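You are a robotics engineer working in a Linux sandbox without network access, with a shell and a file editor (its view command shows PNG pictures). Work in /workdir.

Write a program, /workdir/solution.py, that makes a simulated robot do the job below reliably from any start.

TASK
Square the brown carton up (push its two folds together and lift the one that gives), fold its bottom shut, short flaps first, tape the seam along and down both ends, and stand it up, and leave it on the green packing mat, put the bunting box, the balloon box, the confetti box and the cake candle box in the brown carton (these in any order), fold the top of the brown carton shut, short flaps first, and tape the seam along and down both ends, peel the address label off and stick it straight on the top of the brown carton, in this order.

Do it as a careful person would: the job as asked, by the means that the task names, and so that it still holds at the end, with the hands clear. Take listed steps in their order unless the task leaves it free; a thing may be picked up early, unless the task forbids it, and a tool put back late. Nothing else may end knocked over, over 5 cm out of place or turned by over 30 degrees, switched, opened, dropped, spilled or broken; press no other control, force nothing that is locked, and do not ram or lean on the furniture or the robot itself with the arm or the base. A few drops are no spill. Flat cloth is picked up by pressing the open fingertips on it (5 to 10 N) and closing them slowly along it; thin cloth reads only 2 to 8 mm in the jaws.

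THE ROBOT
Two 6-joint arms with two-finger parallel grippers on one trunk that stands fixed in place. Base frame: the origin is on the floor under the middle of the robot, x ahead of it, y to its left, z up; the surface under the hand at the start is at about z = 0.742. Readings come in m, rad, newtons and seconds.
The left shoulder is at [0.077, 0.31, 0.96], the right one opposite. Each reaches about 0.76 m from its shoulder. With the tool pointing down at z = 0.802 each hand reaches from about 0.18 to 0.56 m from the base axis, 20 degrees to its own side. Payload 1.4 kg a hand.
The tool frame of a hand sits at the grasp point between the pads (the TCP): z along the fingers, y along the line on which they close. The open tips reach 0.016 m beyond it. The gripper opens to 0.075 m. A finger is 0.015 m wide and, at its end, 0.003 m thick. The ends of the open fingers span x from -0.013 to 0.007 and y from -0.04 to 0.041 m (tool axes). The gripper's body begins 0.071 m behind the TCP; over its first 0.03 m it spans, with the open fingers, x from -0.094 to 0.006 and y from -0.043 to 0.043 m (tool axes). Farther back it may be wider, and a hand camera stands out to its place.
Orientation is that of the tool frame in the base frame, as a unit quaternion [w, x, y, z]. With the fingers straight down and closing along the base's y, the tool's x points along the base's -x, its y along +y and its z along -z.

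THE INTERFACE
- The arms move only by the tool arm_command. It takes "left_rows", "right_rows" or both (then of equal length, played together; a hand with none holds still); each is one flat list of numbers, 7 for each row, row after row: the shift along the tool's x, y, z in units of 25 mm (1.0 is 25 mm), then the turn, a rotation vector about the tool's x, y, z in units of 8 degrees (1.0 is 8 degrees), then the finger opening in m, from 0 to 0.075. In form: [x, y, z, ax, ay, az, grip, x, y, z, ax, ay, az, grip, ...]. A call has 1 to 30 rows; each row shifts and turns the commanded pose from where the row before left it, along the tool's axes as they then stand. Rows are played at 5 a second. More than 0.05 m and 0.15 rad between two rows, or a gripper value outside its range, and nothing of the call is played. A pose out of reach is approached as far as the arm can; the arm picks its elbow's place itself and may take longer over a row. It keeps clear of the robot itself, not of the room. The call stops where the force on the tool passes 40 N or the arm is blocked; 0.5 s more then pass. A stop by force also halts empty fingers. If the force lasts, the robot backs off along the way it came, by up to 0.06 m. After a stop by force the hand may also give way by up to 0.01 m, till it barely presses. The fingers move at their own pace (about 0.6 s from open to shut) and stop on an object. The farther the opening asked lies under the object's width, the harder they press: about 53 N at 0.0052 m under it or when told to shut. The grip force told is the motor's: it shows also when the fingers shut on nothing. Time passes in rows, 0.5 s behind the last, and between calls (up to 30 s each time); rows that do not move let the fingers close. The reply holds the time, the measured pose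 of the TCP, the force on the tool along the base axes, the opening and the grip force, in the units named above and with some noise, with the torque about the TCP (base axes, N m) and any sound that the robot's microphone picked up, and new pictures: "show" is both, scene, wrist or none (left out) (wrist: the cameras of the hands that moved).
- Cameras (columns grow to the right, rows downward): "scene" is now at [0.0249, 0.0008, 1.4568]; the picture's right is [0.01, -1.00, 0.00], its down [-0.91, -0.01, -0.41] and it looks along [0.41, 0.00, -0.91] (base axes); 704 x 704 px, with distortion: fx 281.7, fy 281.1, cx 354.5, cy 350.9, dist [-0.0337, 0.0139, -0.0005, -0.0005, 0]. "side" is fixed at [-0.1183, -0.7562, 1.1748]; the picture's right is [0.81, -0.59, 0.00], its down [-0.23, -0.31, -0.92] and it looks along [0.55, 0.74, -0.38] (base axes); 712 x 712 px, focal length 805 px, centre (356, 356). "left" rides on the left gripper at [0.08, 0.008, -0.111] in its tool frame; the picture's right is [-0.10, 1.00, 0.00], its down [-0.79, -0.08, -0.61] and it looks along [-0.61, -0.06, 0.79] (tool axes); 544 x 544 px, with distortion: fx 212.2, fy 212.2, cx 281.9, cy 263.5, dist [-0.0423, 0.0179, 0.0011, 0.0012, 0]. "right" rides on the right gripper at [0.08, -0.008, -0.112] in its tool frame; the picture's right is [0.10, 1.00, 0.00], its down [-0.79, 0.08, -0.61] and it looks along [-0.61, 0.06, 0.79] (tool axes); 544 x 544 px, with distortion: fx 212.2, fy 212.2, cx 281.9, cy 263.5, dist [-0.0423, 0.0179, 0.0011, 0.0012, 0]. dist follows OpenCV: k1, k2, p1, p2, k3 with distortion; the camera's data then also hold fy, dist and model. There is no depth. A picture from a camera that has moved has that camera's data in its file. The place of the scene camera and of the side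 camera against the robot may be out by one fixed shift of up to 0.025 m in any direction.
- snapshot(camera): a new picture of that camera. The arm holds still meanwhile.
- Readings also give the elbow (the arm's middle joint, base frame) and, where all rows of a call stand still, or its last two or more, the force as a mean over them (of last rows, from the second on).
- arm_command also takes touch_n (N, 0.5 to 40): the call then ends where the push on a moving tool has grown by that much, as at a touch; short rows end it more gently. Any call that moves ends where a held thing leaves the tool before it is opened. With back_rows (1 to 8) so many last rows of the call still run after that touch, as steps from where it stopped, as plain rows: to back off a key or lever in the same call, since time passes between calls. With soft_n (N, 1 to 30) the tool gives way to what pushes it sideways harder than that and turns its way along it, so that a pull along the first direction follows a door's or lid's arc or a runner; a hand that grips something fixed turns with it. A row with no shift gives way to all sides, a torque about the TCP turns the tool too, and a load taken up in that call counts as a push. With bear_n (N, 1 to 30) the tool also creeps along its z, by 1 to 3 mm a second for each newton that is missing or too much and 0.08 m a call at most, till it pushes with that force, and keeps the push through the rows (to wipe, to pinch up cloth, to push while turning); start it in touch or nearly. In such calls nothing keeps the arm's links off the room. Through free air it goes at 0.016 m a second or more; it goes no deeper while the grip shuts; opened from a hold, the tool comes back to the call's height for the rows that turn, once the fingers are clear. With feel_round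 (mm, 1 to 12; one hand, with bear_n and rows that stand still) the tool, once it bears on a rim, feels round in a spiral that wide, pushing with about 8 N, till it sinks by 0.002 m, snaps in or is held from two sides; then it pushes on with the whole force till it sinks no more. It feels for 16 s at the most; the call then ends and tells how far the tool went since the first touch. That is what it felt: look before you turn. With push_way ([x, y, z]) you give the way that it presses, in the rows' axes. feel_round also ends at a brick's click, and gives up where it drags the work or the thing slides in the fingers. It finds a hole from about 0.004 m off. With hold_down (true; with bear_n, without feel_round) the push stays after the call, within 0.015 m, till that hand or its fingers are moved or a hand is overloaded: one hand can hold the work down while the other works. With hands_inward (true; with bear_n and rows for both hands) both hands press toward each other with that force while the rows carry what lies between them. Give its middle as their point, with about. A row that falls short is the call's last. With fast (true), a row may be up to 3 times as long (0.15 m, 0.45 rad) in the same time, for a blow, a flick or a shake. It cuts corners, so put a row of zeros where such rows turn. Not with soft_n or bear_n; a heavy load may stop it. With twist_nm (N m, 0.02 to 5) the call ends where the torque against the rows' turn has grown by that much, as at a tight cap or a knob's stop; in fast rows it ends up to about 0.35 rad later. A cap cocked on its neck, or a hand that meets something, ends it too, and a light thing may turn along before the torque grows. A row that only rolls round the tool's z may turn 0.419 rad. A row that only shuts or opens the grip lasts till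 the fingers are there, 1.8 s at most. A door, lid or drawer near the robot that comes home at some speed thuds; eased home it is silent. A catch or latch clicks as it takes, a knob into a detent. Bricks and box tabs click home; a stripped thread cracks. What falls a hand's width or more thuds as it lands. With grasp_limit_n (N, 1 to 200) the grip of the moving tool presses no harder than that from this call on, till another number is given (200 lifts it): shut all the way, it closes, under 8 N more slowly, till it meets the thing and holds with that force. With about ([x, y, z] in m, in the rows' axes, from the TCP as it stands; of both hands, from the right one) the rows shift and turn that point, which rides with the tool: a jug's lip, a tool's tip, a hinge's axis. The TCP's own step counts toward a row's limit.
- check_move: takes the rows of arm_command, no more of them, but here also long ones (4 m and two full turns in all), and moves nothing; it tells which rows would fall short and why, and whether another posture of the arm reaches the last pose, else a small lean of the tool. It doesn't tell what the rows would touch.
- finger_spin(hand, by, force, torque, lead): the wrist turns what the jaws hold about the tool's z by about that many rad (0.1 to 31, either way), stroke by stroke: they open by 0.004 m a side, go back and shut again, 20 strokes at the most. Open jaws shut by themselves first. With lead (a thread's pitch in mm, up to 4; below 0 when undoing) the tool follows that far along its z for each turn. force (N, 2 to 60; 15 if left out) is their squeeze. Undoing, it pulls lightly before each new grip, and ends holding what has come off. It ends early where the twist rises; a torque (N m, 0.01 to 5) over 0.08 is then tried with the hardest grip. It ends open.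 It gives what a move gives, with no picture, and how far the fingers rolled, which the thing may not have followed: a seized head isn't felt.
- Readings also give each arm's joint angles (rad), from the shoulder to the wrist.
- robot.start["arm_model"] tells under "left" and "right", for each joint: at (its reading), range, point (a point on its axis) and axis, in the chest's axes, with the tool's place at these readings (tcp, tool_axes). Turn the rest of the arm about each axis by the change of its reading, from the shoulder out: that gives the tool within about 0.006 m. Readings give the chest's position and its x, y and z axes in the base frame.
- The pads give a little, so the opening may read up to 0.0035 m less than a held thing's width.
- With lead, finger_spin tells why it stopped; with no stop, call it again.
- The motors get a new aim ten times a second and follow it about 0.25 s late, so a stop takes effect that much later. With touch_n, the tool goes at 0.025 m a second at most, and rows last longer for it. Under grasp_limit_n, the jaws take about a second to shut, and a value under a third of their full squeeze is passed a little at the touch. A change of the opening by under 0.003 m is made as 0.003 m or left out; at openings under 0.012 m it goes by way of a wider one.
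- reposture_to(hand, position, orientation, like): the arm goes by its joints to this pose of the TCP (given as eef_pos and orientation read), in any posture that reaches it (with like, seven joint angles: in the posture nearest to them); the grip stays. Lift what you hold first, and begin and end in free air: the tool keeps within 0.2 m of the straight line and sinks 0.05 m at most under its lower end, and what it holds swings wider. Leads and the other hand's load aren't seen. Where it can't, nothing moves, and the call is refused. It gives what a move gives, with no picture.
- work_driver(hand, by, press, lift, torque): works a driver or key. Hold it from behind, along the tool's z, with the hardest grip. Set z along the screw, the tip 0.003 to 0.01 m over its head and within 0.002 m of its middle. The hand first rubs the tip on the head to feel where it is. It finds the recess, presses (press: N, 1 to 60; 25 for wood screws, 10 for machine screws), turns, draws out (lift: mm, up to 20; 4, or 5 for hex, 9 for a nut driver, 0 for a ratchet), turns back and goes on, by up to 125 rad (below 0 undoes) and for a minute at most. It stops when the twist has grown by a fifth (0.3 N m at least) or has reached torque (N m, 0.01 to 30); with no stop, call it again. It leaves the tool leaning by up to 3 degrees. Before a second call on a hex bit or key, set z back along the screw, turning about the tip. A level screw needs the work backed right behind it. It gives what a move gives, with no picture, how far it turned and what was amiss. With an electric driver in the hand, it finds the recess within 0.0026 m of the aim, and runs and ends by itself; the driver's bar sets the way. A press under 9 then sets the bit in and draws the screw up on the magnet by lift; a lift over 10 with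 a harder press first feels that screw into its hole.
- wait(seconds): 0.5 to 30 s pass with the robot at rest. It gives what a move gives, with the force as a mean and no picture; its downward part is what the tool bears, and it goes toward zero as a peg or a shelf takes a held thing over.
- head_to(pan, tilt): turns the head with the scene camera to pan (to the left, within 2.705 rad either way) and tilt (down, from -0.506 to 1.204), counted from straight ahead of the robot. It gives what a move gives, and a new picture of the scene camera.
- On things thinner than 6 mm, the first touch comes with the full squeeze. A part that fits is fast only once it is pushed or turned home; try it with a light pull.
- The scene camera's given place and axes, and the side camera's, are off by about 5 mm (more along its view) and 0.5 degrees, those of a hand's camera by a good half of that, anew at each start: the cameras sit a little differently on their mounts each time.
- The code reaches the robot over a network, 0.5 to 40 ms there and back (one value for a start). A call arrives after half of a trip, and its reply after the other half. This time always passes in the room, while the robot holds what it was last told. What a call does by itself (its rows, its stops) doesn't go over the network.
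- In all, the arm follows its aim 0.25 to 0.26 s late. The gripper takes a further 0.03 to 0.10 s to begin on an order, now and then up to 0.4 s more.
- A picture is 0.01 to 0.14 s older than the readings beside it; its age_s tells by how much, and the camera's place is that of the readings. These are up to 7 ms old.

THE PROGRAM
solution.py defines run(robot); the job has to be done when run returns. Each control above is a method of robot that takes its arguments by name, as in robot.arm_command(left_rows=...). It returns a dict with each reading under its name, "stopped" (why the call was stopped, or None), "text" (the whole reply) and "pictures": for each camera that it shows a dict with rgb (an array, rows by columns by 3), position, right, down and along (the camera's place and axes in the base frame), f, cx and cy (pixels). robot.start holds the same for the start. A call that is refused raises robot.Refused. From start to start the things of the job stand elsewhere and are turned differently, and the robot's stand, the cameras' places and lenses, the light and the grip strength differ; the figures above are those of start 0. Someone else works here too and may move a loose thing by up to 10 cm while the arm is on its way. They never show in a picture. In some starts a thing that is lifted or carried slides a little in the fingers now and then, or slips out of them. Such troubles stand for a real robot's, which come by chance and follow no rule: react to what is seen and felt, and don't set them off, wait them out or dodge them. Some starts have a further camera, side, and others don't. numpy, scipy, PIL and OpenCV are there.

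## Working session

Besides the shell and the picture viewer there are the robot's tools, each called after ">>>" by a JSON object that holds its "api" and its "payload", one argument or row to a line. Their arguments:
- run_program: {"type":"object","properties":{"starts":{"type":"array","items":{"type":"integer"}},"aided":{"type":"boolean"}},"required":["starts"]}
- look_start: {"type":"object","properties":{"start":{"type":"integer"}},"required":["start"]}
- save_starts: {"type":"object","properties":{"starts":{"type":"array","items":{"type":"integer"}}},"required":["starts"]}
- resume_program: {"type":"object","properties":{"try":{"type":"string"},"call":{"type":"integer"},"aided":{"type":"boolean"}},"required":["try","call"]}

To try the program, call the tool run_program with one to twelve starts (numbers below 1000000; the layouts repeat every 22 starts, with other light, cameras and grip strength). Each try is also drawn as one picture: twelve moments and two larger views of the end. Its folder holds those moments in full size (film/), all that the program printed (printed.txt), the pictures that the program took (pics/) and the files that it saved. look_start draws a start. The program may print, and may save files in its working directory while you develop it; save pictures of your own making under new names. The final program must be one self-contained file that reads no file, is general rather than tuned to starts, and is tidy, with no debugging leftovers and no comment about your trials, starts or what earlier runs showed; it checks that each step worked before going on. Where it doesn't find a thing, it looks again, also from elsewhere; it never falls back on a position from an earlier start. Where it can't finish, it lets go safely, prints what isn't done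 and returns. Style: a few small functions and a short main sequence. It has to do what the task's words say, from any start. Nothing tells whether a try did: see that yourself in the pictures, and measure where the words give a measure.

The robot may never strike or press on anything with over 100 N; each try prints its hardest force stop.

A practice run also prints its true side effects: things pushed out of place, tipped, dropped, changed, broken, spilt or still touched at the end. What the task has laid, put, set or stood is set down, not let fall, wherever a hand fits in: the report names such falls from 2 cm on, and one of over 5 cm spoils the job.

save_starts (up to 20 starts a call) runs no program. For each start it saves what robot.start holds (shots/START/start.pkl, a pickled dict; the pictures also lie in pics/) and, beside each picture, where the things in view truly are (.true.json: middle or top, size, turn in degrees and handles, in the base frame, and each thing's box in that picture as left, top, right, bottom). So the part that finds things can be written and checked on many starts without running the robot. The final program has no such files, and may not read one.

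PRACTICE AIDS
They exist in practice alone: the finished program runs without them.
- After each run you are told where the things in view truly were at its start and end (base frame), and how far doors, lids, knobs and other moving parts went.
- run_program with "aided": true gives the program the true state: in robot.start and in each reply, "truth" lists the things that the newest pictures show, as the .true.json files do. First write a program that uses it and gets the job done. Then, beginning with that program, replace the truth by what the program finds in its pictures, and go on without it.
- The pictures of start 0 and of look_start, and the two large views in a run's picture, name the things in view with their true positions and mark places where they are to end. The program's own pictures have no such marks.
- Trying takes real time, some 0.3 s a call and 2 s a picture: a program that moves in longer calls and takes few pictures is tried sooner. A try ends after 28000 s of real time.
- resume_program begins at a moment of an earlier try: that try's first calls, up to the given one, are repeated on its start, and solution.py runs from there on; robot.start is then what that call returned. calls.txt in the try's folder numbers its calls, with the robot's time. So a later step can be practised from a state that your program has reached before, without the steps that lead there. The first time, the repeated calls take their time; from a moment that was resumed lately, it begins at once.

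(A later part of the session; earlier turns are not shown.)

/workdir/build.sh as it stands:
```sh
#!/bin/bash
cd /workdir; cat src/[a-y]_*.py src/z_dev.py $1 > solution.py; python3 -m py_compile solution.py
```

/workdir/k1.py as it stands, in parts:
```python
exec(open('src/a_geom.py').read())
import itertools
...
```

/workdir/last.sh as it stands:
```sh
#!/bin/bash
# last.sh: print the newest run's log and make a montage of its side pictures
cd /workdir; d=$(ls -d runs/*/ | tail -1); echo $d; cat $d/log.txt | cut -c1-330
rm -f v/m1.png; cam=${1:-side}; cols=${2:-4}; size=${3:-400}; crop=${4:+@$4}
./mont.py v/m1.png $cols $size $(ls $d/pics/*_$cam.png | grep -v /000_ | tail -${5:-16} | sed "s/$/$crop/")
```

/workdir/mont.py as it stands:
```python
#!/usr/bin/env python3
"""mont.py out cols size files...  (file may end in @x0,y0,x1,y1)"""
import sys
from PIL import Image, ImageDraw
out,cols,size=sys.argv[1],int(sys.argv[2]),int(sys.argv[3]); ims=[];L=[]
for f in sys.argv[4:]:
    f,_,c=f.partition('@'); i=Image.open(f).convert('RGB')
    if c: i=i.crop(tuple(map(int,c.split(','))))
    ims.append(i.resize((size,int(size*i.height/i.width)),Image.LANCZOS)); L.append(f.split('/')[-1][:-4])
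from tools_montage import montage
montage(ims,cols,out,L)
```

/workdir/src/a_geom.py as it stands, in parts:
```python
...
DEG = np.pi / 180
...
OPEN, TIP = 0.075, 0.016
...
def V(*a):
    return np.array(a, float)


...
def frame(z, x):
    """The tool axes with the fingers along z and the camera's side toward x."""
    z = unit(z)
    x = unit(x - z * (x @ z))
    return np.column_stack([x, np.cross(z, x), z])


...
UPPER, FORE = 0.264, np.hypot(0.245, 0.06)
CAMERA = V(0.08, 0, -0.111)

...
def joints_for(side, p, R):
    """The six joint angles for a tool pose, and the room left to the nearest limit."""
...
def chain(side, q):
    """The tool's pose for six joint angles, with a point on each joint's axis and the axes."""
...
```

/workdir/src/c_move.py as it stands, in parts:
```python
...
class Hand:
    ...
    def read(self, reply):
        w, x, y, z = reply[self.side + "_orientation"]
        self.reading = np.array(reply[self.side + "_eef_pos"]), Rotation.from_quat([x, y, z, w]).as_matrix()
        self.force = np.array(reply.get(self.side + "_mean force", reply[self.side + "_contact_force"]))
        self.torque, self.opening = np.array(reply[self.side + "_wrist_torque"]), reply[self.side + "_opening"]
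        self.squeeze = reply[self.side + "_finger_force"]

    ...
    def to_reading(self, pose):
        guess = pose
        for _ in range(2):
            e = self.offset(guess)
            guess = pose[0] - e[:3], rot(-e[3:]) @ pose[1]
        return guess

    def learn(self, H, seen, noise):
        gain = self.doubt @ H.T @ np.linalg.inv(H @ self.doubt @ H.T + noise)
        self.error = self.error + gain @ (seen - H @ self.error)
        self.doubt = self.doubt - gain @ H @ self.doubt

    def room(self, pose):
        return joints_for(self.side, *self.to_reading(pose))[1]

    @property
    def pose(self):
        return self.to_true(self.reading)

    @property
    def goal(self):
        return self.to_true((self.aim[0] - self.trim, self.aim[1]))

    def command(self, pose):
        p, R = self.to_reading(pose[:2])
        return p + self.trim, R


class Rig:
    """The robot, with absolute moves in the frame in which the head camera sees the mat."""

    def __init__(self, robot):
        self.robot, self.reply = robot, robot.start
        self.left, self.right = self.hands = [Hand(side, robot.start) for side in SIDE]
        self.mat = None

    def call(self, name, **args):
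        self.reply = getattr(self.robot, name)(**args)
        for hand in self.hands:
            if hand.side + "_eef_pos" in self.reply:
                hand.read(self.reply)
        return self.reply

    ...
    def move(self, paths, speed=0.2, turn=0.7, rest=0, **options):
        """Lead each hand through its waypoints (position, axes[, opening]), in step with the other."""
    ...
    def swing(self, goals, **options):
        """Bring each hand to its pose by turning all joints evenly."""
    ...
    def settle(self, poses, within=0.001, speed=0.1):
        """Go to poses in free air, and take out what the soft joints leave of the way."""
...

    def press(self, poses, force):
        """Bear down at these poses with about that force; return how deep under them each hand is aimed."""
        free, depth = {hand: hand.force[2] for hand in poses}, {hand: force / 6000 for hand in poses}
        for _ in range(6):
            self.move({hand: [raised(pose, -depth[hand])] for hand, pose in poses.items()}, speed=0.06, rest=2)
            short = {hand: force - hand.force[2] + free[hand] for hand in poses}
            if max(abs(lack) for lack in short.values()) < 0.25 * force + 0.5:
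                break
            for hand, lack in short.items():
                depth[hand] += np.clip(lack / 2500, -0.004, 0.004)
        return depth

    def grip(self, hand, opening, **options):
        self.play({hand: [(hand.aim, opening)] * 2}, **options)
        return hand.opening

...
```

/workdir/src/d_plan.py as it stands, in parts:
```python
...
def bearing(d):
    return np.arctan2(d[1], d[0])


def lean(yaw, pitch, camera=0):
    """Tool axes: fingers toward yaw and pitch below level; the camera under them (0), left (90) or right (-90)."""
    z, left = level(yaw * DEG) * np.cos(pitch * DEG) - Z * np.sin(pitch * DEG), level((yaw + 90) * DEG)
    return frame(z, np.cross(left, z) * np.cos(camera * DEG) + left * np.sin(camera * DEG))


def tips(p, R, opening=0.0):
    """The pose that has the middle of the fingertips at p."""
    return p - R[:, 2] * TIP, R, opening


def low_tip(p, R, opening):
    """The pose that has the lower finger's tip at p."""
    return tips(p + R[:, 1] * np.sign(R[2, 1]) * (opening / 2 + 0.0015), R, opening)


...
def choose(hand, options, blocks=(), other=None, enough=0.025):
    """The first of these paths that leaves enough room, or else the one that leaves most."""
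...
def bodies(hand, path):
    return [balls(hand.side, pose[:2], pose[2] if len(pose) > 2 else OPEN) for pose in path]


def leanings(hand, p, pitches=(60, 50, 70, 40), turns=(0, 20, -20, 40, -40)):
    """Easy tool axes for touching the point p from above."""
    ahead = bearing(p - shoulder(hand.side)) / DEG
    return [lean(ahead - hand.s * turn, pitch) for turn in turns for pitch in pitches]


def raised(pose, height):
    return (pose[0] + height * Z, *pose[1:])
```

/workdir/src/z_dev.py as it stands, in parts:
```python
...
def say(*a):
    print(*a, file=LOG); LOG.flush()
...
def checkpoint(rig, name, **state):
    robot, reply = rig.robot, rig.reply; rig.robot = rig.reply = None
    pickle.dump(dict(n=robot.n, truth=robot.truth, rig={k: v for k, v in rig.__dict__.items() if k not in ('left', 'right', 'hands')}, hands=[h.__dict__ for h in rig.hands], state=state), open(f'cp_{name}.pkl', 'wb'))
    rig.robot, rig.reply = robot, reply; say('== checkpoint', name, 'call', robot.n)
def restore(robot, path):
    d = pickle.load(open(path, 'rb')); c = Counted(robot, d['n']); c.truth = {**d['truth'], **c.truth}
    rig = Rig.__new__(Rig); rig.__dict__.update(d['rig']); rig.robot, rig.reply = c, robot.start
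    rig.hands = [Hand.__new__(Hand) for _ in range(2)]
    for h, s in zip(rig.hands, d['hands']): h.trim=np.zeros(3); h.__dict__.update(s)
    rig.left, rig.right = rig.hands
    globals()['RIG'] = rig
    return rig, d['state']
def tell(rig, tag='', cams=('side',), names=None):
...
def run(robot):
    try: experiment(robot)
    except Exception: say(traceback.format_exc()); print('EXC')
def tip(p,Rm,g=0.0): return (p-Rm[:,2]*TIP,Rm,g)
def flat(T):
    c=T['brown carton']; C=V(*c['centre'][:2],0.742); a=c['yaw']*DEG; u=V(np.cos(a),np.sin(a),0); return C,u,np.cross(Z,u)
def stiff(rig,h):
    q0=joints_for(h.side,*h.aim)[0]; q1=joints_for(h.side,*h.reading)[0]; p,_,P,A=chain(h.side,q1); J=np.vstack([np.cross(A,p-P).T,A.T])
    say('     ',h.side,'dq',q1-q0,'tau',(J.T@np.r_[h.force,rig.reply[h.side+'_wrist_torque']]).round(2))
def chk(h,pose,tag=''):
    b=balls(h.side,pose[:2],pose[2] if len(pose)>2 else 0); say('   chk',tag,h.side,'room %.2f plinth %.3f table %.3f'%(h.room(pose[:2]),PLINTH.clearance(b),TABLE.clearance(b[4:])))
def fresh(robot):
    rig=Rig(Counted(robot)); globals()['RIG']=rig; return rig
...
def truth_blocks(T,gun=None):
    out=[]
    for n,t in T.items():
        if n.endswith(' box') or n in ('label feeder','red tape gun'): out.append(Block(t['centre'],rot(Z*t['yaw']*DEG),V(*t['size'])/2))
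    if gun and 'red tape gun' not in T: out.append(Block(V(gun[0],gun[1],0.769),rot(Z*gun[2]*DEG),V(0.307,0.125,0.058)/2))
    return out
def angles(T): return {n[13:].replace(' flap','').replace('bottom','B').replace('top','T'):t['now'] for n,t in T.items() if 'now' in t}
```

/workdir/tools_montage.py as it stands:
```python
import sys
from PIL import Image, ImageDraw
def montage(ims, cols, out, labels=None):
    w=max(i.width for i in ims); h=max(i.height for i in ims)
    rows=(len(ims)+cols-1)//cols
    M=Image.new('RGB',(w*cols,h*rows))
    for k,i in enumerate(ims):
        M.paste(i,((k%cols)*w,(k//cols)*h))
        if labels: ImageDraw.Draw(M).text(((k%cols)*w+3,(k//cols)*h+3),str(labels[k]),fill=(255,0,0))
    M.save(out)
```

```bash
cd /workdir && ./last.sh side 3 500 && d=$(ls -d runs/*/ | tail -1) && ./mont.py v/m1.png 3 450 $(ls $d/pics/*_side.png | tail -3) $(ls $d/pics/*_right.png | tail -4 | head -3)
```

```text
runs/029_start7/
   choose left 0.050 [ 0.481 -0.135 -0.866] [-0.834  0.235 -0.5  ]
   choose right 0.079 [ 0.432  0.252 -0.866] [-0.748 -0.437 -0.5  ]
dict_values([np.float64(-0.001104), np.float64(-0.002312)]) [-1.81  0.96  6.84] [-2.39 -1.67  7.67]
[-1.  -0.1  0.6] [-1.2 -1.5  0.9] [array([ 0.001, -0.001,  0.004]), array([-0.002, -0.002,  0.004])]
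[34] slid L [0.472 0.211 0.824] [-0.  0.  0.] R [ 0.473 -0.046  0.827] [ 0. -0. -1.] C [0.466, 0.128, 0.744] y-89.0 t0 lwall=2
== checkpoint slid call 34
   choose right 0.021 [ 0.675  0.406 -0.616] [ 0.515 -0.857 -0.   ]
   choose left 0.027 [ 0.492 -0.088 -0.866] [-0.853  0.152 -0.5  ]
dict_values([0.0025])
trim [0. 0. 0.]
0 [-0.469 -0.752 -0.327] [-0.29 -0.83  0.99]
-0.002 [-0.061 -0.972 -1.718] [-0.68 -0.34  0.47]
-0.004 [-0.539 -0.6   -3.526] [-0.06 -0.34  0.82]
-0.006 [-0.096 -0.583 -3.932] [-2.56 -1.35  3.92]
-0.008 [ 0.168 -0.368 -4.159] [-5.48 -2.85  7.8 ]
-0.006 [-0.043 -0.353 -3.552] [-3.4  -2.06  4.57]
-0.004 [ 0.034 -0.35  -3.042] [ 0.34  0.5  -0.25]
-0.002 [-0.293 -0.044 -1.749] [ 0.28  1.03 -0.77]
0 [-0.346 -0.127  0.262] [ 0.04  0.51 -1.08]
trim [ 0.  0. -0.]
[50] before L [0.427 0.226 0.766] [-3.  1. 11.] R [0.34  0.04  0.789] [ 0. -0. -2.] C [0.467, 0.128, 0.744] y-89.0 t0 lwall=2
[52] in L [0.427 0.226 0.766] [-2.  2. 11.] R [0.353 0.047 0.789] [-2. -1.  1.] C [0.467, 0.128, 0.744] y-89.0 t0 lwall=2
[-1.651 -1.445 -0.227]
[55] deep L [0.433 0.228 0.767] [-1.  1.  8.] R [0.39  0.067 0.788] [-9. -4.  8.] C [0.482, 0.136, 0.744] y-86.0 t0 bB=-8 lwall=3
[-3.385 -5.805 -1.198]
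== checkpoint deep call 55
[58] out L [0.433 0.228 0.767] [0. 0. 3.] R [0.34  0.04  0.787] [ 1.  0. -0.] C [0.482, 0.135, 0.744] y-86.0 t0 bB=-1 lwall=2
== checkpoint bent call 58
```

View /workdir/v/m1.png

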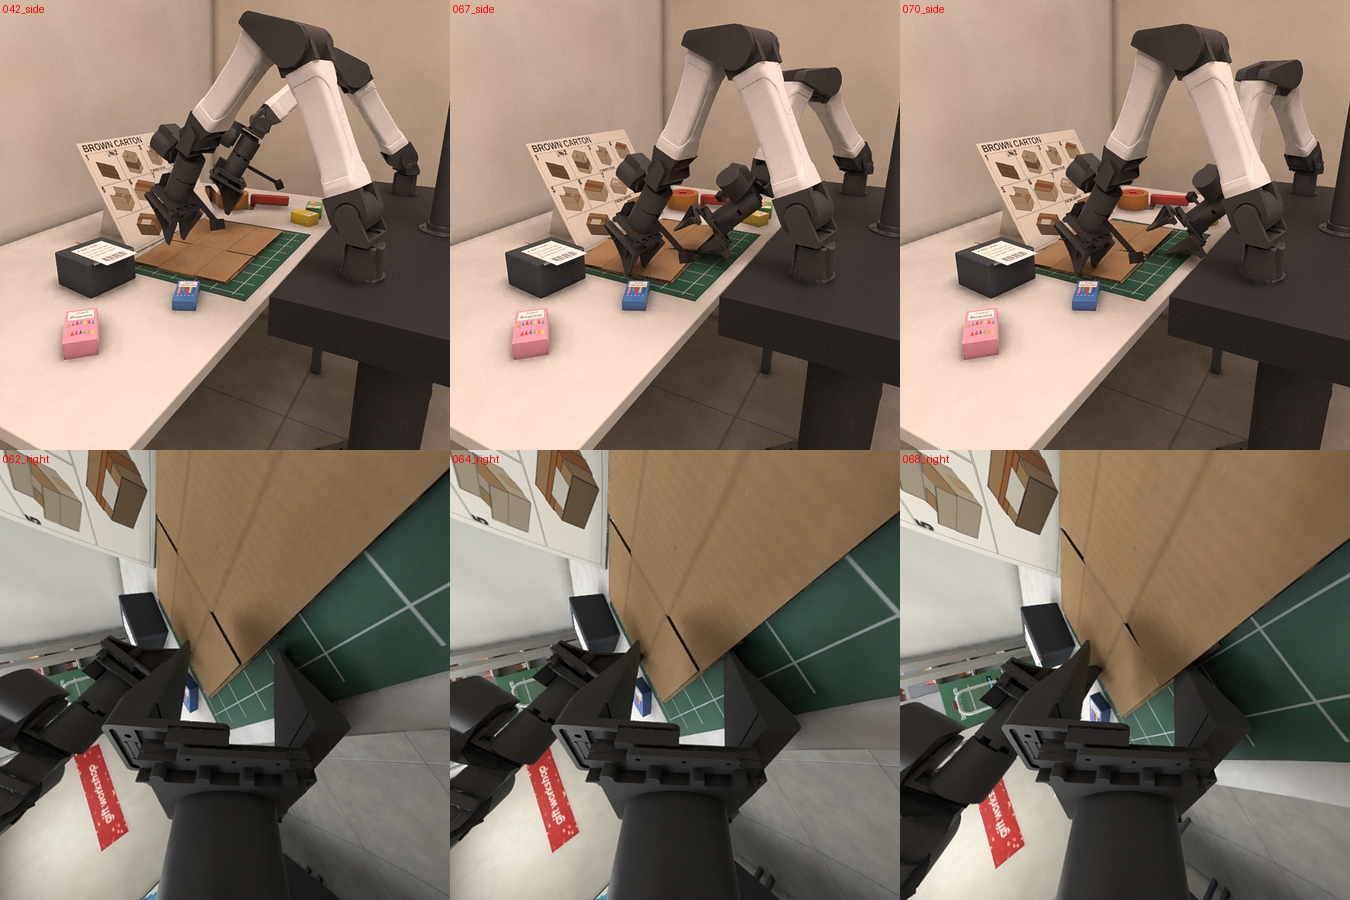

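```bash
cd /workdir && cat > e13.py <<'E'
def experiment(robot):
    rig,st=restore(robot,'/workdir/runs/029_start7/cp_slid.pkl'); L,R=rig.hands; T=rig.robot.truth
    blocks=truth_blocks(T,(0.57,-0.32,14))
    C,u,v=flat(T)
    P=lambda a,b,c:C+a*u+b*v+c*Z; yaw=bearing(v)/DEG
    def lift(t):
        Rm=lean(yaw+t,38,-90)
        arc=[P(0.085,-0.0505-0.064*np.cos(a),0.0062+0.064*np.sin(a)) for a in np.linspace(0,70,6)*DEG]
        return [low_tip(p,Rm,OPEN) for p in [P(0.085,-0.137,0.0062)]+arc]
    entry=choose(R,[lift(t) for t in (10,20,30,0)],blocks,enough=0.02)
    hold=choose(L,[[tips(P(-0.06,-0.025,0.011),Rm,0.04)] for Rm in leanings(L,P(-0.06,0,0),turns=(0,20,40))],blocks,bodies(R,entry[-1:]))[0]
    rig.swing({R:raised(entry[0],0.06),L:raised(hold,0.05)})
    rig.move({L:[raised(hold,0.008)],R:[raised(entry[0],0.01)]},speed=0.08,rest=2); say(rig.press({L:hold},14).values())
    rig.settle({R:entry[0]},within=0.0007); say('trim',R.trim)
    rig.move({R:[entry[1]]},speed=0.02,rest=1); tell(rig,'in',('right',)); say((R.pose[0]-entry[1][0])*1000)
    rig.move({R:entry[2:]},speed=0.06,rest=1); tell(rig,'up',('side',)); say((R.pose[0]-entry[-1][0])*1000)
    rig.move({R:[(entry[-1][0]-0.05*v+0.02*Z,*entry[-1][1:])],L:[raised(hold,0.08)]},speed=0.1,rest=1); tell(rig,'out',('side',))
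    checkpoint(rig,'bent')
    C,u,v=flat(T)
    RL=lean(yaw-15,38,90); pin=tips(P(0.072,-0.098,0.0055),RL,0); back=(pin[0]-RL[:,2]*0.06,RL,0)
    RR=frame(-Z*np.cos(0.7)-u*np.sin(0.7),-v)
    arc=lambda a:tips(P(0.105+0.14*np.cos(a)+0.006*np.sin(a),-0.03,0.0035+0.14*np.sin(a)-0.006*np.cos(a)),RR,0)
    pre=tips(P(0.275,-0.03,0.003),RR,0)
    chk(L,pin); chk(R,pre); chk(R,arc(1.57))
    rig.swing({R:raised(pre,0.08)})
    rig.swing({L:back})
    rig.move({L:[raised(pin,0.005)],R:[raised(pre,0.01)]},speed=0.08,rest=2); tell(rig,'over pin'); say(rig.press({L:pin},15).values())
    rig.settle({R:pre})
    rig.move({R:[tips(P(0.247,-0.03,0.003),RR,0)]},speed=0.04,rest=1); tell(rig,'ramp')
    checkpoint(rig,'ramp')
    last=4
    for a in (15,30,50,70,90):
        rig.move({R:[arc(b*DEG) for b in np.linspace(last,a,4)[1:]]},speed=0.06,rest=1); tell(rig,'arc %d'%a); last=a
    checkpoint(rig,'a90',C=C,u=u,v=v)
    rig.move({R:[tips(P(0.26,-0.03,0.16),RR,0)]},speed=0.06,rest=1); tell(rig,'released')
    rig.call('wait',seconds=10); tell(rig,'later')
E
./build.sh e13.py && ./dry.py 7 | tail -30
```

```text
   choose right 0.021 [ 0.774  0.15  -0.616] [ 0.191 -0.982 -0.   ]
   choose left 0.036 [ 0.482 -0.133 -0.866] [-0.835  0.231 -0.5  ]
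dict_values([np.float64(0.026333333333333334)])
trim [0. 0. 0.]
== checkpoint bent call 49
   chk  left room 0.63 plinth 0.015 table 0.019
   chk  right room 0.86 plinth 0.176 table 0.022
   chk  right room 0.52 plinth 0.210 table 0.163
dict_values([np.float64(0.026500000000000003)])
== checkpoint ramp call 62
== checkpoint a90 call 72
```

>>> {"api": "resume_program", "payload": {
  "try": "029_start7",
  "call": 34,
  "aided": true
}}

```text
start 7: the program ran to its end; ended at 108 s after 39 calls; force stops 0; side effects: post carton back bottom is still touched; picture: runs/030_start7/film.png
truly, at the start (base frame, m): brown carton middle [0.454, 0.11, 0.744], turned -88.0 degrees; green packing mat top [0.435, 0.05, 0.742], turned -90.0 degrees; bunting box middle [0.458, 0.515, 0.755], turned 44.0 degrees; brown carton inside top [0.41, 0.109, 0.82], turned -88.0 degrees; balloon box middle [0.323, -0.36, 0.758], turned -169.0 degrees; confetti box middle [0.325, -0.263, 0.757], turned -109.0 degrees; cake candle box middle [0.379, 0.318, 0.751], turned 25.0 degrees; address label middle [0.562, 0.345, 0.816], turned -98.0 degrees; brown carton back bottom flap middle [0.37, -0.042, 0.753], turned to 0.0 degrees (shut 90.0, open 0.0); brown carton left bottom flap middle [0.369, 0.138, 0.75], turned to 0.0 degrees (shut 90.0, open 0.0); brown carton right bottom flap middle [0.374, -0.072, 0.746], turned to -0.0 degrees (shut 90.0, open 0.0); brown carton front bottom flap middle [0.366, 0.107, 0.744], turned to 0.0 degrees (shut 90.0, open 0.0); brown carton left wall middle [0.454, 0.14, 0.75], turned to 2.0 degrees (shut 90.0, open 0.0); brown carton back wall middle [0.459, -0.04, 0.753], turned to 178.0 degrees (shut 90.0, open 0.0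); brown carton left top flap middle [0.539, 0.142, 0.75], turned to 0.0 degrees (shut 90.0, open 0.0); label feeder middle [0.588, 0.341, 0.777], turned -98.0 degrees
truly, at the end (base frame, m): brown carton middle [0.477, 0.128, 0.745], turned -85.0 degrees; green packing mat top [0.435, 0.05, 0.742], turned -90.0 degrees; bunting box middle [0.458, 0.515, 0.755], turned 44.0 degrees; brown carton inside top [0.431, 0.123, 0.821], turned -85.0 degrees; balloon box middle [0.323, -0.36, 0.758], turned -169.0 degrees; confetti box middle [0.325, -0.263, 0.757], turned -109.0 degrees; cake candle box middle [0.379, 0.318, 0.751], turned 25.0 degrees; address label middle [0.562, 0.345, 0.816], turned -98.0 degrees; brown carton front bottom flap middle [0.389, 0.12, 0.744], turned to 1.7 degrees (shut 90.0, open 0.0); brown carton back bottom flap middle [0.403, -0.03, 0.753], turned to -1.1 degrees (shut 90.0, open 0.0); brown carton left bottom flap middle [0.39, 0.15, 0.75], turned to -1.3 degrees (shut 90.0, open 0.0); brown carton right bottom flap middle [0.409, -0.059, 0.746], turned to 1.5 degrees (shut 90.0, open 0.0); brown carton back wall middle [0.491, -0.021, 0.754], turned to 178.0 degrees (shut 90.0, open 0.0); brown carton left wall middle [0.474, 0.158, 0.752], turned to 2.0 degrees (shut 90.0, open 0.0); brown carton right wall middle [0.494, -0.052, 0.748], turned to 2.0 degrees (shut 90.0, open 0.0); brown carton front top flap middle [0.566, 0.136, 0.748], turned to 0.0 degrees (shut 90.0, open 0.0)
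truly, parts that move: brown carton back bottom flap turns from 90 (shut) to 0 (open) degrees: 0 at the start, -2.9 to 0.5 on the way, -1.1 at the end; brown carton left bottom flap turns from 90 (shut) to 0 (open) degrees: 0 at the start, -1.3 to 0 on the way, -1.3 at the end; brown carton right bottom flap turns from 90 (shut) to 0 (open) degrees: -0 at the start, -0.1 to 1.5 on the way, 1.5 at the end; brown carton front bottom flap turns from 90 (shut) to 0 (open) degrees: 0 at the start, 0 to 1.7 on the way, 1.7 at the end; brown carton left wall turns from 90 (shut) to 0 (open) degrees: 2 at the start, 2 to 2 on the way, 2 at the end; brown carton back wall turns from 90 (shut) to 0 (open) degrees: 178 at the start, 178 to 178 on the way, 178 at the end; brown carton left top flap turns from 90 (shut) to 0 (open) degrees: 0 at the start, 0 to 0 on the way, 0 at the end; brown carton back top flap turns from 90 (shut) to 0 (open) degrees: 0 at the start, -2 to 0 on the way, -1.9 at the end
```

```bash
cd /workdir && ./last.sh side 4 360 150,150,620,560 12
```

```text
runs/030_start7/
   choose right 0.021 [ 0.774  0.15  -0.616] [ 0.191 -0.982 -0.   ]
   choose left 0.036 [ 0.482 -0.133 -0.866] [-0.835  0.231 -0.5  ]
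dict_values([np.float64(0.004873333333333334)])
trim [ 0.001  0.001 -0.001]
[42] in L [0.431 0.189 0.767] [-5.  2. 15.] R [0.362 0.043 0.788] [-5. -1.  4.] C [0.467, 0.128, 0.744] y-89.0 t0 bB=-3 lwall=2
[-2.196  0.046 -0.531]
[44] up L [0.437 0.186 0.767] [-1. -0.  6.] R [0.406 0.044 0.848] [-0. -1. -1.] C [0.476, 0.126, 0.744] y-85.0 t0 lwall=2
[-0.302  0.204 -1.002]
[46] out L [0.433 0.19  0.847] [-0.  0.  0.] R [0.357 0.045 0.867] [ 0.  1. -1.] C [0.476, 0.126, 0.744] y-85.0 t0 lwall=2
== checkpoint bent call 46
   chk  left room 0.69 plinth 0.026 table 0.019
   chk  right room 0.52 plinth 0.212 table 0.022
   chk  right room 0.31 plinth 0.230 table 0.163
[50] over pin L [0.373 0.051 0.765] [-1.  1.  2.] R [ 0.47  -0.161  0.768] [0. 0. 1.] C [0.476, 0.126, 0.744] y-85.0 t0 lwall=2
dict_values([np.float64(0.020416)])
[59] ramp L [0.384 0.046 0.762] [-3.  1. 11.] R [ 0.468 -0.138  0.756] [ 2. -6.  4.] C [0.476, 0.126, 0.744] y-86.0 t0 lwall=2
== checkpoint ramp call 59
[61] arc 15 L [0.385 0.046 0.762] [-1.  0.  9.] R [ 0.469 -0.13   0.785] [ 3. -0. -1.] C [0.477, 0.128, 0.745] y-85.0 t2 bB=-1 bT=-2 fB=2 lB=-1 lwall=2 rB=2
[63] arc 30 L [0.385 0.046 0.762] [-1.  1. 10.] R [ 0.467 -0.117  0.82 ] [ 1. -0. -0.] C [0.477, 0.128, 0.745] y-85.0 t2 bB=-1 bT=-2 fB=2 lB=-1 lwall=2 rB=2
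[65] arc 50 L [0.385 0.046 0.762] [-1.  0. 10.] R [ 0.464 -0.086  0.859] [-0. -0. -1.] C [0.477, 0.128, 0.745] y-85.0 t2 bB=-1 bT=-2 fB=2 lB=-1 lwall=2 rB=2
[67] arc 70 L [0.385 0.046 0.762] [-2.  0. 10.] R [ 0.46  -0.044  0.886] [ 2.  0. -0.] C [0.477, 0.128, 0.745] y-85.0 t2 bB=-1 bT=-2 fB=2 lB=-1 lwall=2 rB=2
[69] arc 90 L [0.385 0.046 0.762] [-1.  0. 10.] R [0.456 0.003 0.899] [-1. -1. -0.] C [0.477, 0.128, 0.745] y-85.0 t2 bB=-1 bT=-2 fB=2 lB=-1 lwall=2 rB=2
== checkpoint a90 call 69
[71] released L [0.385 0.046 0.762] [-3.  0. 10.] R [ 0.469 -0.146  0.913] [-2. -0. -0.] C [0.477, 0.128, 0.745] y-85.0 t2 bB=-1 bT=-2 fB=2 lB=-1 lwall=2 rB=2
[73] later L [0.385 0.046 0.762] [-2.  1. 10.] R [ 0.47  -0.146  0.914] [-1.  0. -0.] C [0.477, 0.128, 0.745] y-85.0 t2 bB=-1 bT=-2 fB=2 lB=-1 lwall=2 rB=2
```

View /workdir/v/m1.png

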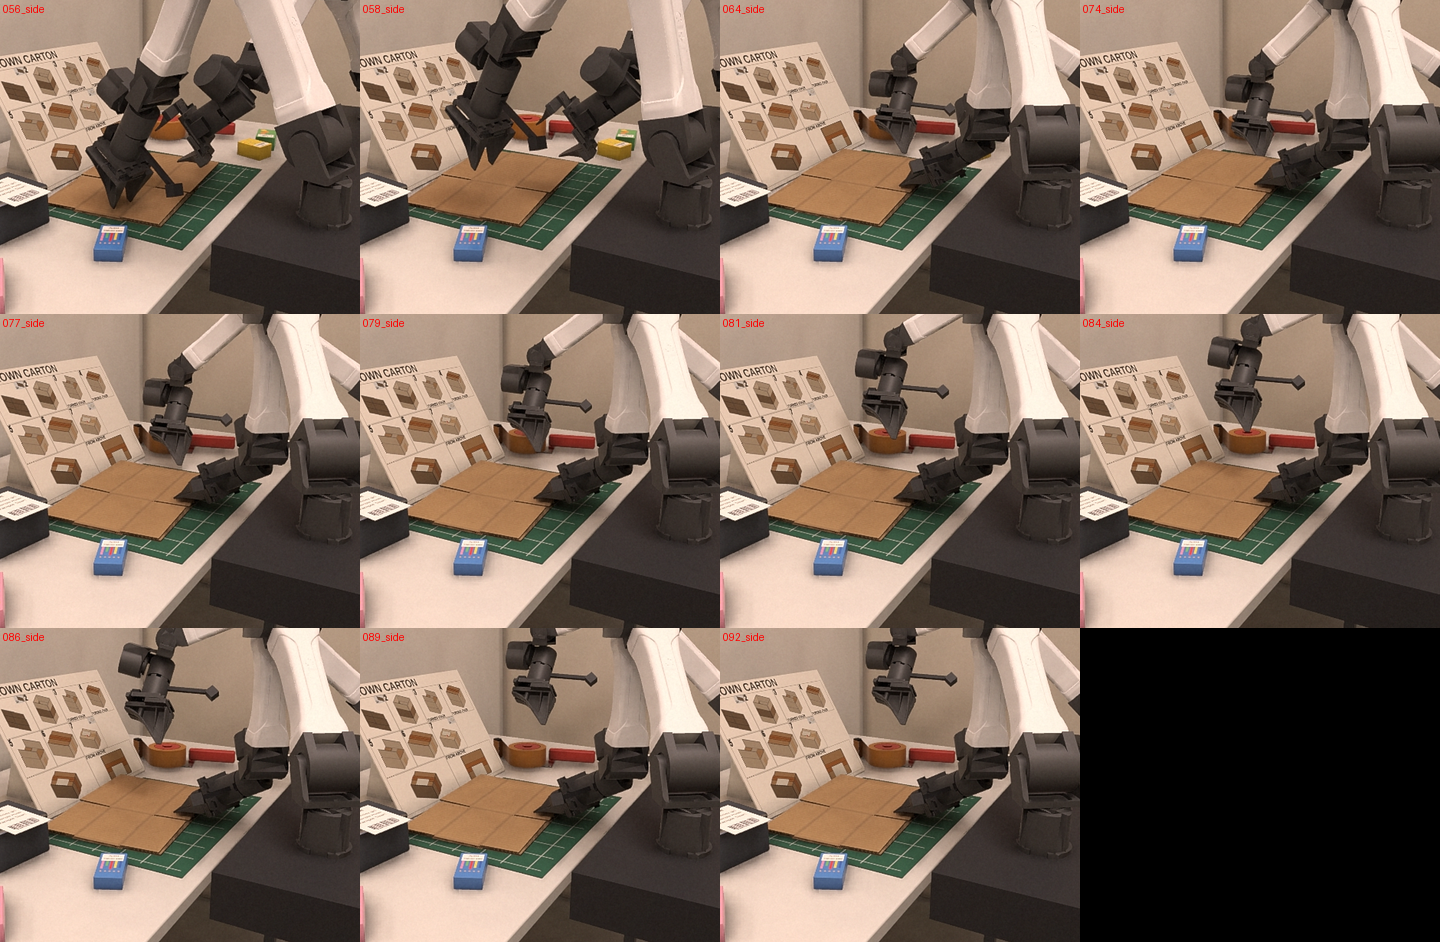

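```bash
cd /workdir && cat > e13.py <<'E'
def experiment(robot):
    rig,st=restore(robot,'/workdir/runs/029_start7/cp_slid.pkl'); L,R=rig.hands; T=rig.robot.truth
    blocks=truth_blocks(T,(0.57,-0.32,14))
    C,u,v=flat(T)
    P=lambda a,b,c:C+a*u+b*v+c*Z; yaw=bearing(v)/DEG
    def lift(t):
        Rm=lean(yaw+t,38,-90)
        arc=[P(0.085,-0.0505-0.076*np.cos(a)+0.014,0.0062+0.076*np.sin(a)) for a in np.linspace(0,60,7)*DEG]
        return [low_tip(p,Rm,OPEN) for p in [P(0.085,-0.137,0.0062)]+arc]
    entry=choose(R,[lift(t) for t in (10,20,30,0)],blocks,enough=0.02)
    hold=choose(L,[[tips(P(0.035,-0.01,0.012),Rm,0.0)]*len(entry) for Rm in leanings(L,P(0.03,0,0),turns=(20,40,60),pitches=(60,50,45))],blocks,bodies(R,entry),enough=0.02)[0]
    rig.swing({R:raised(entry[0],0.06),L:raised(hold,0.05)})
    rig.move({L:[raised(hold,0.008)],R:[raised(entry[0],0.01)]},speed=0.08,rest=2); say(rig.press({L:hold},18).values())
    rig.settle({R:entry[0]},within=0.0007); say('trim',R.trim)
    rig.move({R:[entry[1]]},speed=0.02,rest=1); tell(rig,'in',('side',)); say((R.pose[0]-entry[1][0])*1000)
    for e in entry[2:]:
        rig.move({R:[e]},speed=0.06,rest=1); tell(rig,'up',('side',)); say((R.pose[0]-e[0])*1000)
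    rig.move({R:[(entry[-1][0]-0.05*v+0.02*Z,*entry[-1][1:])],L:[raised(hold,0.08)]},speed=0.1,rest=1); tell(rig,'out',('side',))
    checkpoint(rig,'bent')
    if not DRY and angles(T)['back B']>-15: return
    C,u,v=flat(T)
    RL=lean(yaw-15,38,90); pin=tips(P(0.072,-0.098,0.0055),RL,0); back=(pin[0]-RL[:,2]*0.06,RL,0)
    RR=frame(-Z*np.cos(0.7)-u*np.sin(0.7),-v)
    arc=lambda a:tips(P(0.105+0.135*np.cos(a)+0.006*np.sin(a),-0.03,0.0035+0.135*np.sin(a)-0.006*np.cos(a)),RR,0)
    pre=tips(P(0.275,-0.03,0.003),RR,0)
    chk(L,pin); chk(R,pre); chk(R,arc(1.57))
    rig.swing({R:raised(pre,0.08)})
    rig.swing({L:back})
    rig.move({L:[raised(pin,0.005)],R:[raised(pre,0.01)]},speed=0.08,rest=2); tell(rig,'over pin'); say(rig.press({L:pin},15).values())
    rig.settle({R:pre})
    rig.move({R:[tips(P(0.247,-0.03,0.003),RR,0)]},speed=0.04,rest=1); tell(rig,'ramp')
    checkpoint(rig,'ramp')
    last=4
    for a in (15,30,50,70,90):
        rig.move({R:[arc(b*DEG) for b in np.linspace(last,a,4)[1:]]},speed=0.06,rest=1); tell(rig,'arc %d'%a); last=a
    checkpoint(rig,'a90',C=C,u=u,v=v)
    rig.move({R:[tips(P(0.26,-0.03,0.16),RR,0)]},speed=0.06,rest=1); tell(rig,'released')
    rig.call('wait',seconds=10); tell(rig,'later')
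E
./build.sh e13.py && ./dry.py 7 | head -3
```

```text
   choose right 0.021 [ 0.774  0.15  -0.616] [ 0.191 -0.982 -0.   ]
   choose left 0.017 [ 0.044 -0.706 -0.707] [-0.044  0.706 -0.707]
dict_values([np.float64(0.027)])
```

>>> {"api": "resume_program", "payload": {
  "try": "029_start7",
  "call": 34,
  "aided": true
}}

```text
start 7: the program ran to its end; ended at 71 s after 23 calls; force stops 0; side effects: none; picture: runs/031_start7/film.png
truly, at the start (base frame, m): brown carton middle [0.454, 0.11, 0.744], turned -88.0 degrees; green packing mat top [0.435, 0.05, 0.742], turned -90.0 degrees; bunting box middle [0.458, 0.515, 0.755], turned 44.0 degrees; brown carton inside top [0.41, 0.109, 0.82], turned -88.0 degrees; balloon box middle [0.323, -0.36, 0.758], turned -169.0 degrees; confetti box middle [0.325, -0.263, 0.757], turned -109.0 degrees; cake candle box middle [0.379, 0.318, 0.751], turned 25.0 degrees; address label middle [0.562, 0.345, 0.816], turned -98.0 degrees; brown carton back bottom flap middle [0.37, -0.042, 0.753], turned to 0.0 degrees (shut 90.0, open 0.0); brown carton left bottom flap middle [0.369, 0.138, 0.75], turned to 0.0 degrees (shut 90.0, open 0.0); brown carton right bottom flap middle [0.374, -0.072, 0.746], turned to -0.0 degrees (shut 90.0, open 0.0); brown carton front bottom flap middle [0.366, 0.107, 0.744], turned to 0.0 degrees (shut 90.0, open 0.0); brown carton left wall middle [0.454, 0.14, 0.75], turned to 2.0 degrees (shut 90.0, open 0.0); brown carton back wall middle [0.459, -0.04, 0.753], turned to 178.0 degrees (shut 90.0, open 0.0); brown carton left top flap middle [0.539, 0.142, 0.75], turned to 0.0 degrees (shut 90.0, open 0.0); label feeder middle [0.588, 0.341, 0.777], turned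 -98.0 degrees
truly, at the end (base frame, m): brown carton middle [0.477, 0.127, 0.744], turned -87.0 degrees; green packing mat top [0.435, 0.05, 0.742], turned -90.0 degrees; bunting box middle [0.458, 0.515, 0.755], turned 44.0 degrees; brown carton inside top [0.432, 0.125, 0.82], turned -87.0 degrees; balloon box middle [0.323, -0.36, 0.758], turned -169.0 degrees; confetti box middle [0.325, -0.263, 0.757], turned -109.0 degrees; cake candle box middle [0.379, 0.318, 0.751], turned 25.0 degrees; address label middle [0.562, 0.345, 0.816], turned -98.0 degrees; brown carton left wall middle [0.475, 0.158, 0.75], turned to 2.0 degrees (shut 90.0, open 0.0); brown carton front bottom flap middle [0.388, 0.123, 0.744], turned to 0.2 degrees (shut 90.0, open 0.0); brown carton left bottom flap middle [0.39, 0.153, 0.75], turned to 0.1 degrees (shut 90.0, open 0.0); brown carton back bottom flap middle [0.397, -0.027, 0.762], turned to -14.2 degrees (shut 90.0, open 0.0); brown carton front top flap middle [0.565, 0.132, 0.745], turned to 1.2 degrees (shut 90.0, open 0.0); brown carton left top flap middle [0.56, 0.162, 0.751], turned to -1.1 degrees (shut 90.0, open 0.0); brown carton back wall middle [0.484, -0.022, 0.753], turned to 178.0 degrees (shut 90.0, open 0.0); brown carton right bottom flap middle [0.401, -0.057, 0.747], turned to 0.4 degrees (shut 90.0, open 0.0)
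truly, parts that move: brown carton back bottom flap turns from 90 (shut) to 0 (open) degrees: 0 at the start, -36.3 to 0 on the way, -14.2 at the end; brown carton left bottom flap turns from 90 (shut) to 0 (open) degrees: 0 at the start, 0 to 0.1 on the way, 0.1 at the end; brown carton right bottom flap turns from 90 (shut) to 0 (open) degrees: -0 at the start, -0 to 0.4 on the way, 0.4 at the end; brown carton front bottom flap turns from 90 (shut) to 0 (open) degrees: 0 at the start, 0 to 0.2 on the way, 0.2 at the end; brown carton left wall turns from 90 (shut) to 0 (open) degrees: 2 at the start, 2 to 2 on the way, 2 at the end; brown carton back wall turns from 90 (shut) to 0 (open) degrees: 178 at the start, 178 to 178 on the way, 178 at the end; brown carton left top flap turns from 90 (shut) to 0 (open) degrees: 0 at the start, -2.6 to 0 on the way, -1.1 at the end; brown carton back top flap turns from 90 (shut) to 0 (open) degrees: 0 at the start, 0 to 0 on the way, 0 at the end
```

```bash
cd /workdir && ./last.sh side 4 340 150,150,620,560 16
```

```text
runs/031_start7/
   choose right 0.021 [ 0.774  0.15  -0.616] [ 0.191 -0.982 -0.   ]
   choose left 0.017 [ 0.044 -0.706 -0.707] [-0.044  0.706 -0.707]
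dict_values([np.float64(0.0065439999999999995)])
trim [ 0.001  0.001 -0.   ]
[43] in L [0.455 0.104 0.768] [-2.  6. 14.] R [0.362 0.043 0.788] [-5.  0.  4.] C [0.466, 0.128, 0.744] y-89.0 t0 bB=-4 lwall=2
[-3.723 -0.282 -0.602]
[45] up L [0.455 0.104 0.768] [-3.  6. 13.] R [0.364 0.044 0.794] [-3. -0. -4.] C [0.466, 0.128, 0.744] y-89.0 t0 bB=-7 lwall=2
[-3.451  0.275 -7.558]
[47] up L [0.457 0.102 0.768] [-2.  4. 11.] R [0.366 0.041 0.804] [-1.  1. -5.] C [0.468, 0.126, 0.744] y-88.0 t0 bB=-13 lwall=2
[ -4.946  -2.446 -10.49 ]
[49] up L [0.458 0.101 0.769] [-2.  4. 11.] R [0.37  0.039 0.814] [-1. -1. -5.] C [0.469, 0.124, 0.745] y-88.0 t1 bB=-19 fT=1 lT=-1 lwall=2
[ -6.194  -4.302 -12.541]
[51] up L [0.463 0.097 0.77 ] [-1.  1.  8.] R [0.375 0.038 0.824] [-3. -1. -5.] C [0.47, 0.124, 0.746] y-87.0 t3 bB=-22 fT=2 lT=-2 lwall=2
[ -8.617  -5.897 -13.745]
[53] up L [0.465 0.097 0.771] [-0.  1.  8.] R [0.385 0.036 0.832] [-2. -2. -5.] C [0.473, 0.123, 0.747] y-86.0 t3 bB=-29 fT=3 lT=-3 lwall=2
[ -8.591  -7.944 -14.551]
[55] up L [0.465 0.096 0.771] [-0. -0.  8.] R [0.395 0.038 0.84 ] [-3. -1. -4.] C [0.478, 0.125, 0.746] y-86.0 t3 bB=-36 fT=3 lT=-2 lwall=2
[ -8.869  -6.007 -14.541]
[57] out L [0.456 0.103 0.844] [-1.  1. -1.] R [0.356 0.045 0.875] [ 1.  1. -1.] C [0.477, 0.127, 0.744] y-87.0 t0 bB=-14 fT=1 lT=-1 lwall=2
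== checkpoint bent call 57
```

View /workdir/v/m1.png

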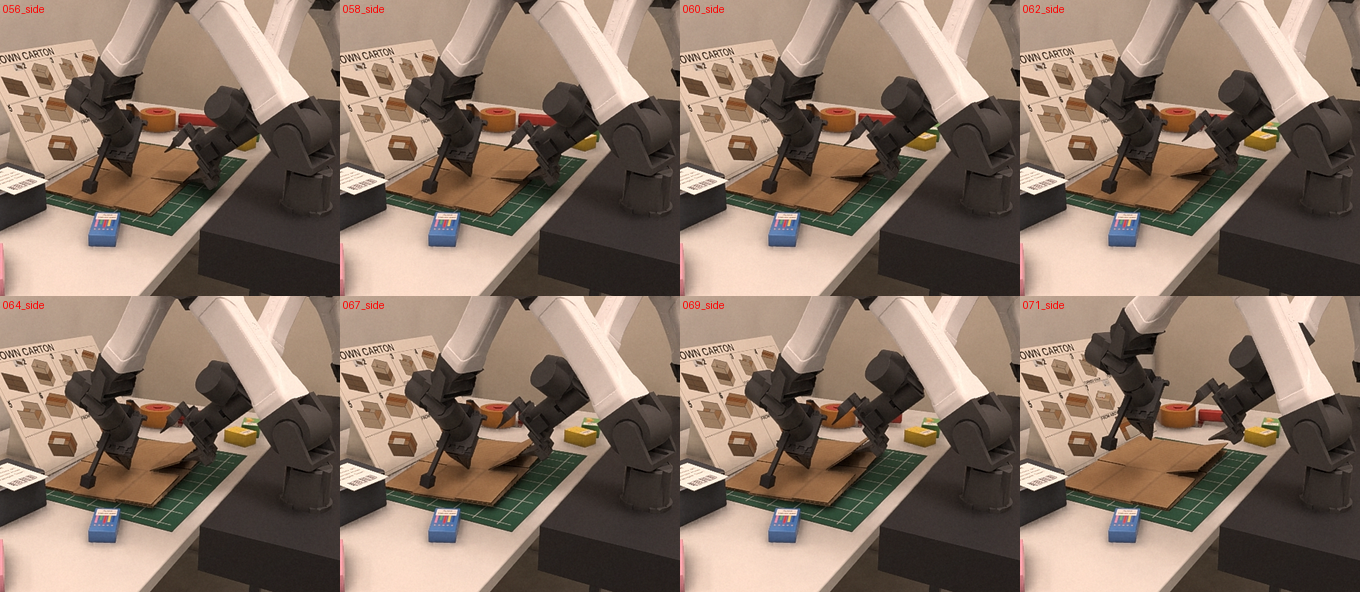

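```bash
cd /workdir && tail -22 runs/010_start7/log.txt | grep -v 'back wall\|tilt' | cut -c1-200; python3 - <<'E'
s=open('src/c_move.py').read()
old=s[s.index("    @property\n    def goal"):s.index("class Rig")]
new='''    def command(self, pose):
        """What to aim at so that the hand comes to this pose while it exerts the pose's force there."""
        p, R = self.to_reading(pose[:2])
        if len(pose) > 3:
            q = joints_for(self.side, p, R)[0]
            _, _, P, A = chain(self.side, q)
            wrench = np.r_[pose[3], np.cross(R[:, 2] * TIP, pose[3])] if len(pose[3]) == 3 else pose[3]
            p, R = chain(self.side, q + (GIVE + FLEX) * (np.cross(A, p - P) @ wrench[:3] + A @ wrench[3:]))[:2]
        return p + self.trim, R


'''
s=s.replace(old,new)
old=s[s.index("    def press("):s.index("    def grip(self, hand")]
s=s.replace(old,"")
open('src/c_move.py','w').write(s)
s=open('src/a_geom.py').read()
s=s.replace("CAMERA = V(0.08, 0, -0.111)","""GIVE = 1 / V(300, 400, 380, 12.6, 14.5, 10.7)
FLEX = V(0.001, 0.001, 0.001, 0.011, 0.007, 0.007)
CAMERA = V(0.08, 0, -0.111)""")
open('src/a_geom.py','w').write(s)
s=open('src/d_plan.py').read()
s+='''

def pushing(pose, force):
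    return (*pose[:3], force)
'''
open('src/d_plan.py','w').write(s)
s=open('src/z_dev.py').read()
s=s.replace("""    except Exception: say(traceback.format_exc()); print('EXC')
""","""    except Exception: say(traceback.format_exc()); print('EXC')
    pickle.dump(DATA,open('data.pkl','wb'))
DATA=[]; _play=Rig.play
def play(rig,tracks,**o):
    r=_play(rig,tracks,**o)
    if not r:
        for h in rig.hands: DATA.append((h.side,h.aim,h.reading,h.force,h.torque))
    return r
Rig.play=play
""")
open('src/z_dev.py','w').write(s)
E
cat > e13.py <<'E'
def experiment(robot):
    rig,st=restore(robot,'/workdir/runs/029_start7/cp_slid.pkl'); L,R=rig.hands; T=rig.robot.truth
    blocks=truth_blocks(T,(0.57,-0.32,14))
    C,u,v=flat(T)
    P=lambda a,b,c:C+a*u+b*v+c*Z; yaw=bearing(v)/DEG
    def lift(t):
        Rm=lean(yaw+t,38,-90)
        arc=[pushing(low_tip(P(0.085,-0.0505-0.076*np.cos(a)+0.014,0.0062+0.076*np.sin(a)),Rm,OPEN),(5*np.cos(a)*Z+5*np.sin(a)*v)*(a>0)) for a in np.linspace(0,60,7)*DEG]
        return [low_tip(P(0.085,-0.137,0.0062),Rm,OPEN)]+arc
    entry=choose(R,[lift(t) for t in (10,20,30,0)],blocks,enough=0.02)
    hold=choose(L,[[tips(P(0.035,-0.02,0.014),Rm,0.0)]*len(entry) for Rm in leanings(L,P(0.03,0,0),turns=(20,40,60),pitches=(60,50,45))],blocks,bodies(R,entry),enough=0.02)[0]
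    rig.swing({R:raised(entry[0],0.06),L:raised(hold,0.05)})
    rig.move({L:[hold,pushing(hold,-16*Z)],R:[raised(entry[0],0.01)]},speed=0.08,rest=2); say((L.pose[0]-hold[0])*1000)
    rig.settle({R:entry[0]},within=0.0007); say('trim',R.trim)
    rig.move({R:[entry[1]]},speed=0.02,rest=1); tell(rig,'in',('side',)); say((R.pose[0]-entry[1][0])*1000)
    for e in entry[3::2]:
        rig.move({R:[e]},speed=0.06,rest=1); tell(rig,'up',('side',)); say((R.pose[0]-e[0])*1000)
    rig.move({R:[(entry[-1][0]-0.05*v+0.02*Z,*entry[-1][1:3])],L:[hold,raised(hold,0.08)]},speed=0.1,rest=1); tell(rig,'out',('side',))
    checkpoint(rig,'bent')
    if not DRY and angles(T)['back B']>-15: return
    C,u,v=flat(T)
    RL=lean(yaw-15,38,90); pin=tips(P(0.072,-0.098,0.0055),RL,0); back=(pin[0]-RL[:,2]*0.06,RL,0)
    RR=frame(-Z*np.cos(0.7)-u*np.sin(0.7),-v)
    arc=lambda a:pushing(tips(P(0.105+0.135*np.cos(a)+0.006*np.sin(a),-0.03,0.0035+0.135*np.sin(a)-0.006*np.cos(a)),RR,0),4*(Z*np.cos(a)-u*np.sin(a)))
    pre=tips(P(0.275,-0.03,0.003),RR,0)
    chk(L,pin); chk(R,pre); chk(R,arc(1.57))
    rig.swing({R:raised(pre,0.08)})
    rig.swing({L:back})
    rig.move({L:[raised(pin,0.005)],R:[raised(pre,0.01)]},speed=0.08,rest=2); tell(rig,'over pin')
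    rig.move({L:[pin,pushing(pin,-15*Z+4*v)]},speed=0.08,rest=2); say((L.pose[0]-pin[0])*1000)
    rig.settle({R:pre})
    rig.move({R:[pushing(tips(P(0.245,-0.03,0.003),RR,0),-4*u)]},speed=0.04,rest=1); tell(rig,'ramp')
    checkpoint(rig,'ramp')
    last=4
    for a in (15,30,50,70,90):
        rig.move({R:[arc(b*DEG) for b in np.linspace(last,a,4)[1:]]},speed=0.06,rest=1); tell(rig,'arc %d'%a); last=a
    checkpoint(rig,'a90',C=C,u=u,v=v)
    rig.move({R:[tips(P(0.26,-0.03,0.16),RR,0)]},speed=0.06,rest=1); tell(rig,'released')
    rig.call('wait',seconds=10); tell(rig,'later')
E
./build.sh e13.py && ./dry.py 7 | tail -8
```

```text
      left dq [0.033 0.004 0.014 0.149 0.308 0.094] tau [9.27 2.01 3.04 1.76 4.39 0.95]
      right dq [-0.03   0.002  0.014  0.119 -0.301 -0.082] tau [-9.85  1.33  2.39  1.48 -4.28 -0.84]
[47] push 18 L [0.406 0.172 0.769] [ 1. 26. -1.] R [ 0.414 -0.174  0.768] [  3. -26.  -0.] 
      left dq [0.035 0.006 0.011 0.213 0.385 0.116] tau [11.11  2.75  4.6   2.79  5.37  1.16]
      right dq [-0.035  0.007  0.006  0.162 -0.371 -0.099] tau [-11.91   2.06   4.11   2.64  -5.24  -1.17]
[49] push 22 L [0.395 0.172 0.774] [-1. 33. -1.] R [ 0.408 -0.171  0.771] [  0. -33.   0.] 
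   [50] stop: stopped in row 4 (left hand): the arm was blocked (hand on something outside); the commanded pose is now the measured one
      left dq [0.028 0.006 0.007 0.271 0.44  0.137] tau [-0.04  0.06  0.38  0.33  0.02  0.04]
      right dq [-0.03   0.007  0.008  0.193 -0.422 -0.123] tau [ 0.05 -0.31 -0.33 -0.14 -0.01 -0.04]
[51] push 26 L [0.386 0.183 0.778] [-1.  0.  0.] R [ 0.403 -0.181  0.772] [1. 0. 0.] 
      left dq [0.025 0.019 0.013 0.245 0.374 0.128] tau [ 0.04 -0.12 -0.05  0.01  0.   -0.  ]
      right dq [-0.025  0.023 -0.002  0.188 -0.365 -0.109] tau [ 0.04 -0.06  0.13  0.16  0.01 -0.01]
[53] push 30 L [0.377 0.133 0.776] [0. 0. 0.] R [ 0.395 -0.131  0.774] [-0. -0.  0.] 
trim [0. 0. 0.]
== checkpoint bent call 47
   chk  left room 0.63 plinth 0.015 table 0.019
   chk  right room 0.86 plinth 0.176 table 0.022
   chk  right room 0.53 plinth 0.207 table 0.158
== checkpoint ramp call 55
== checkpoint a90 call 65
```

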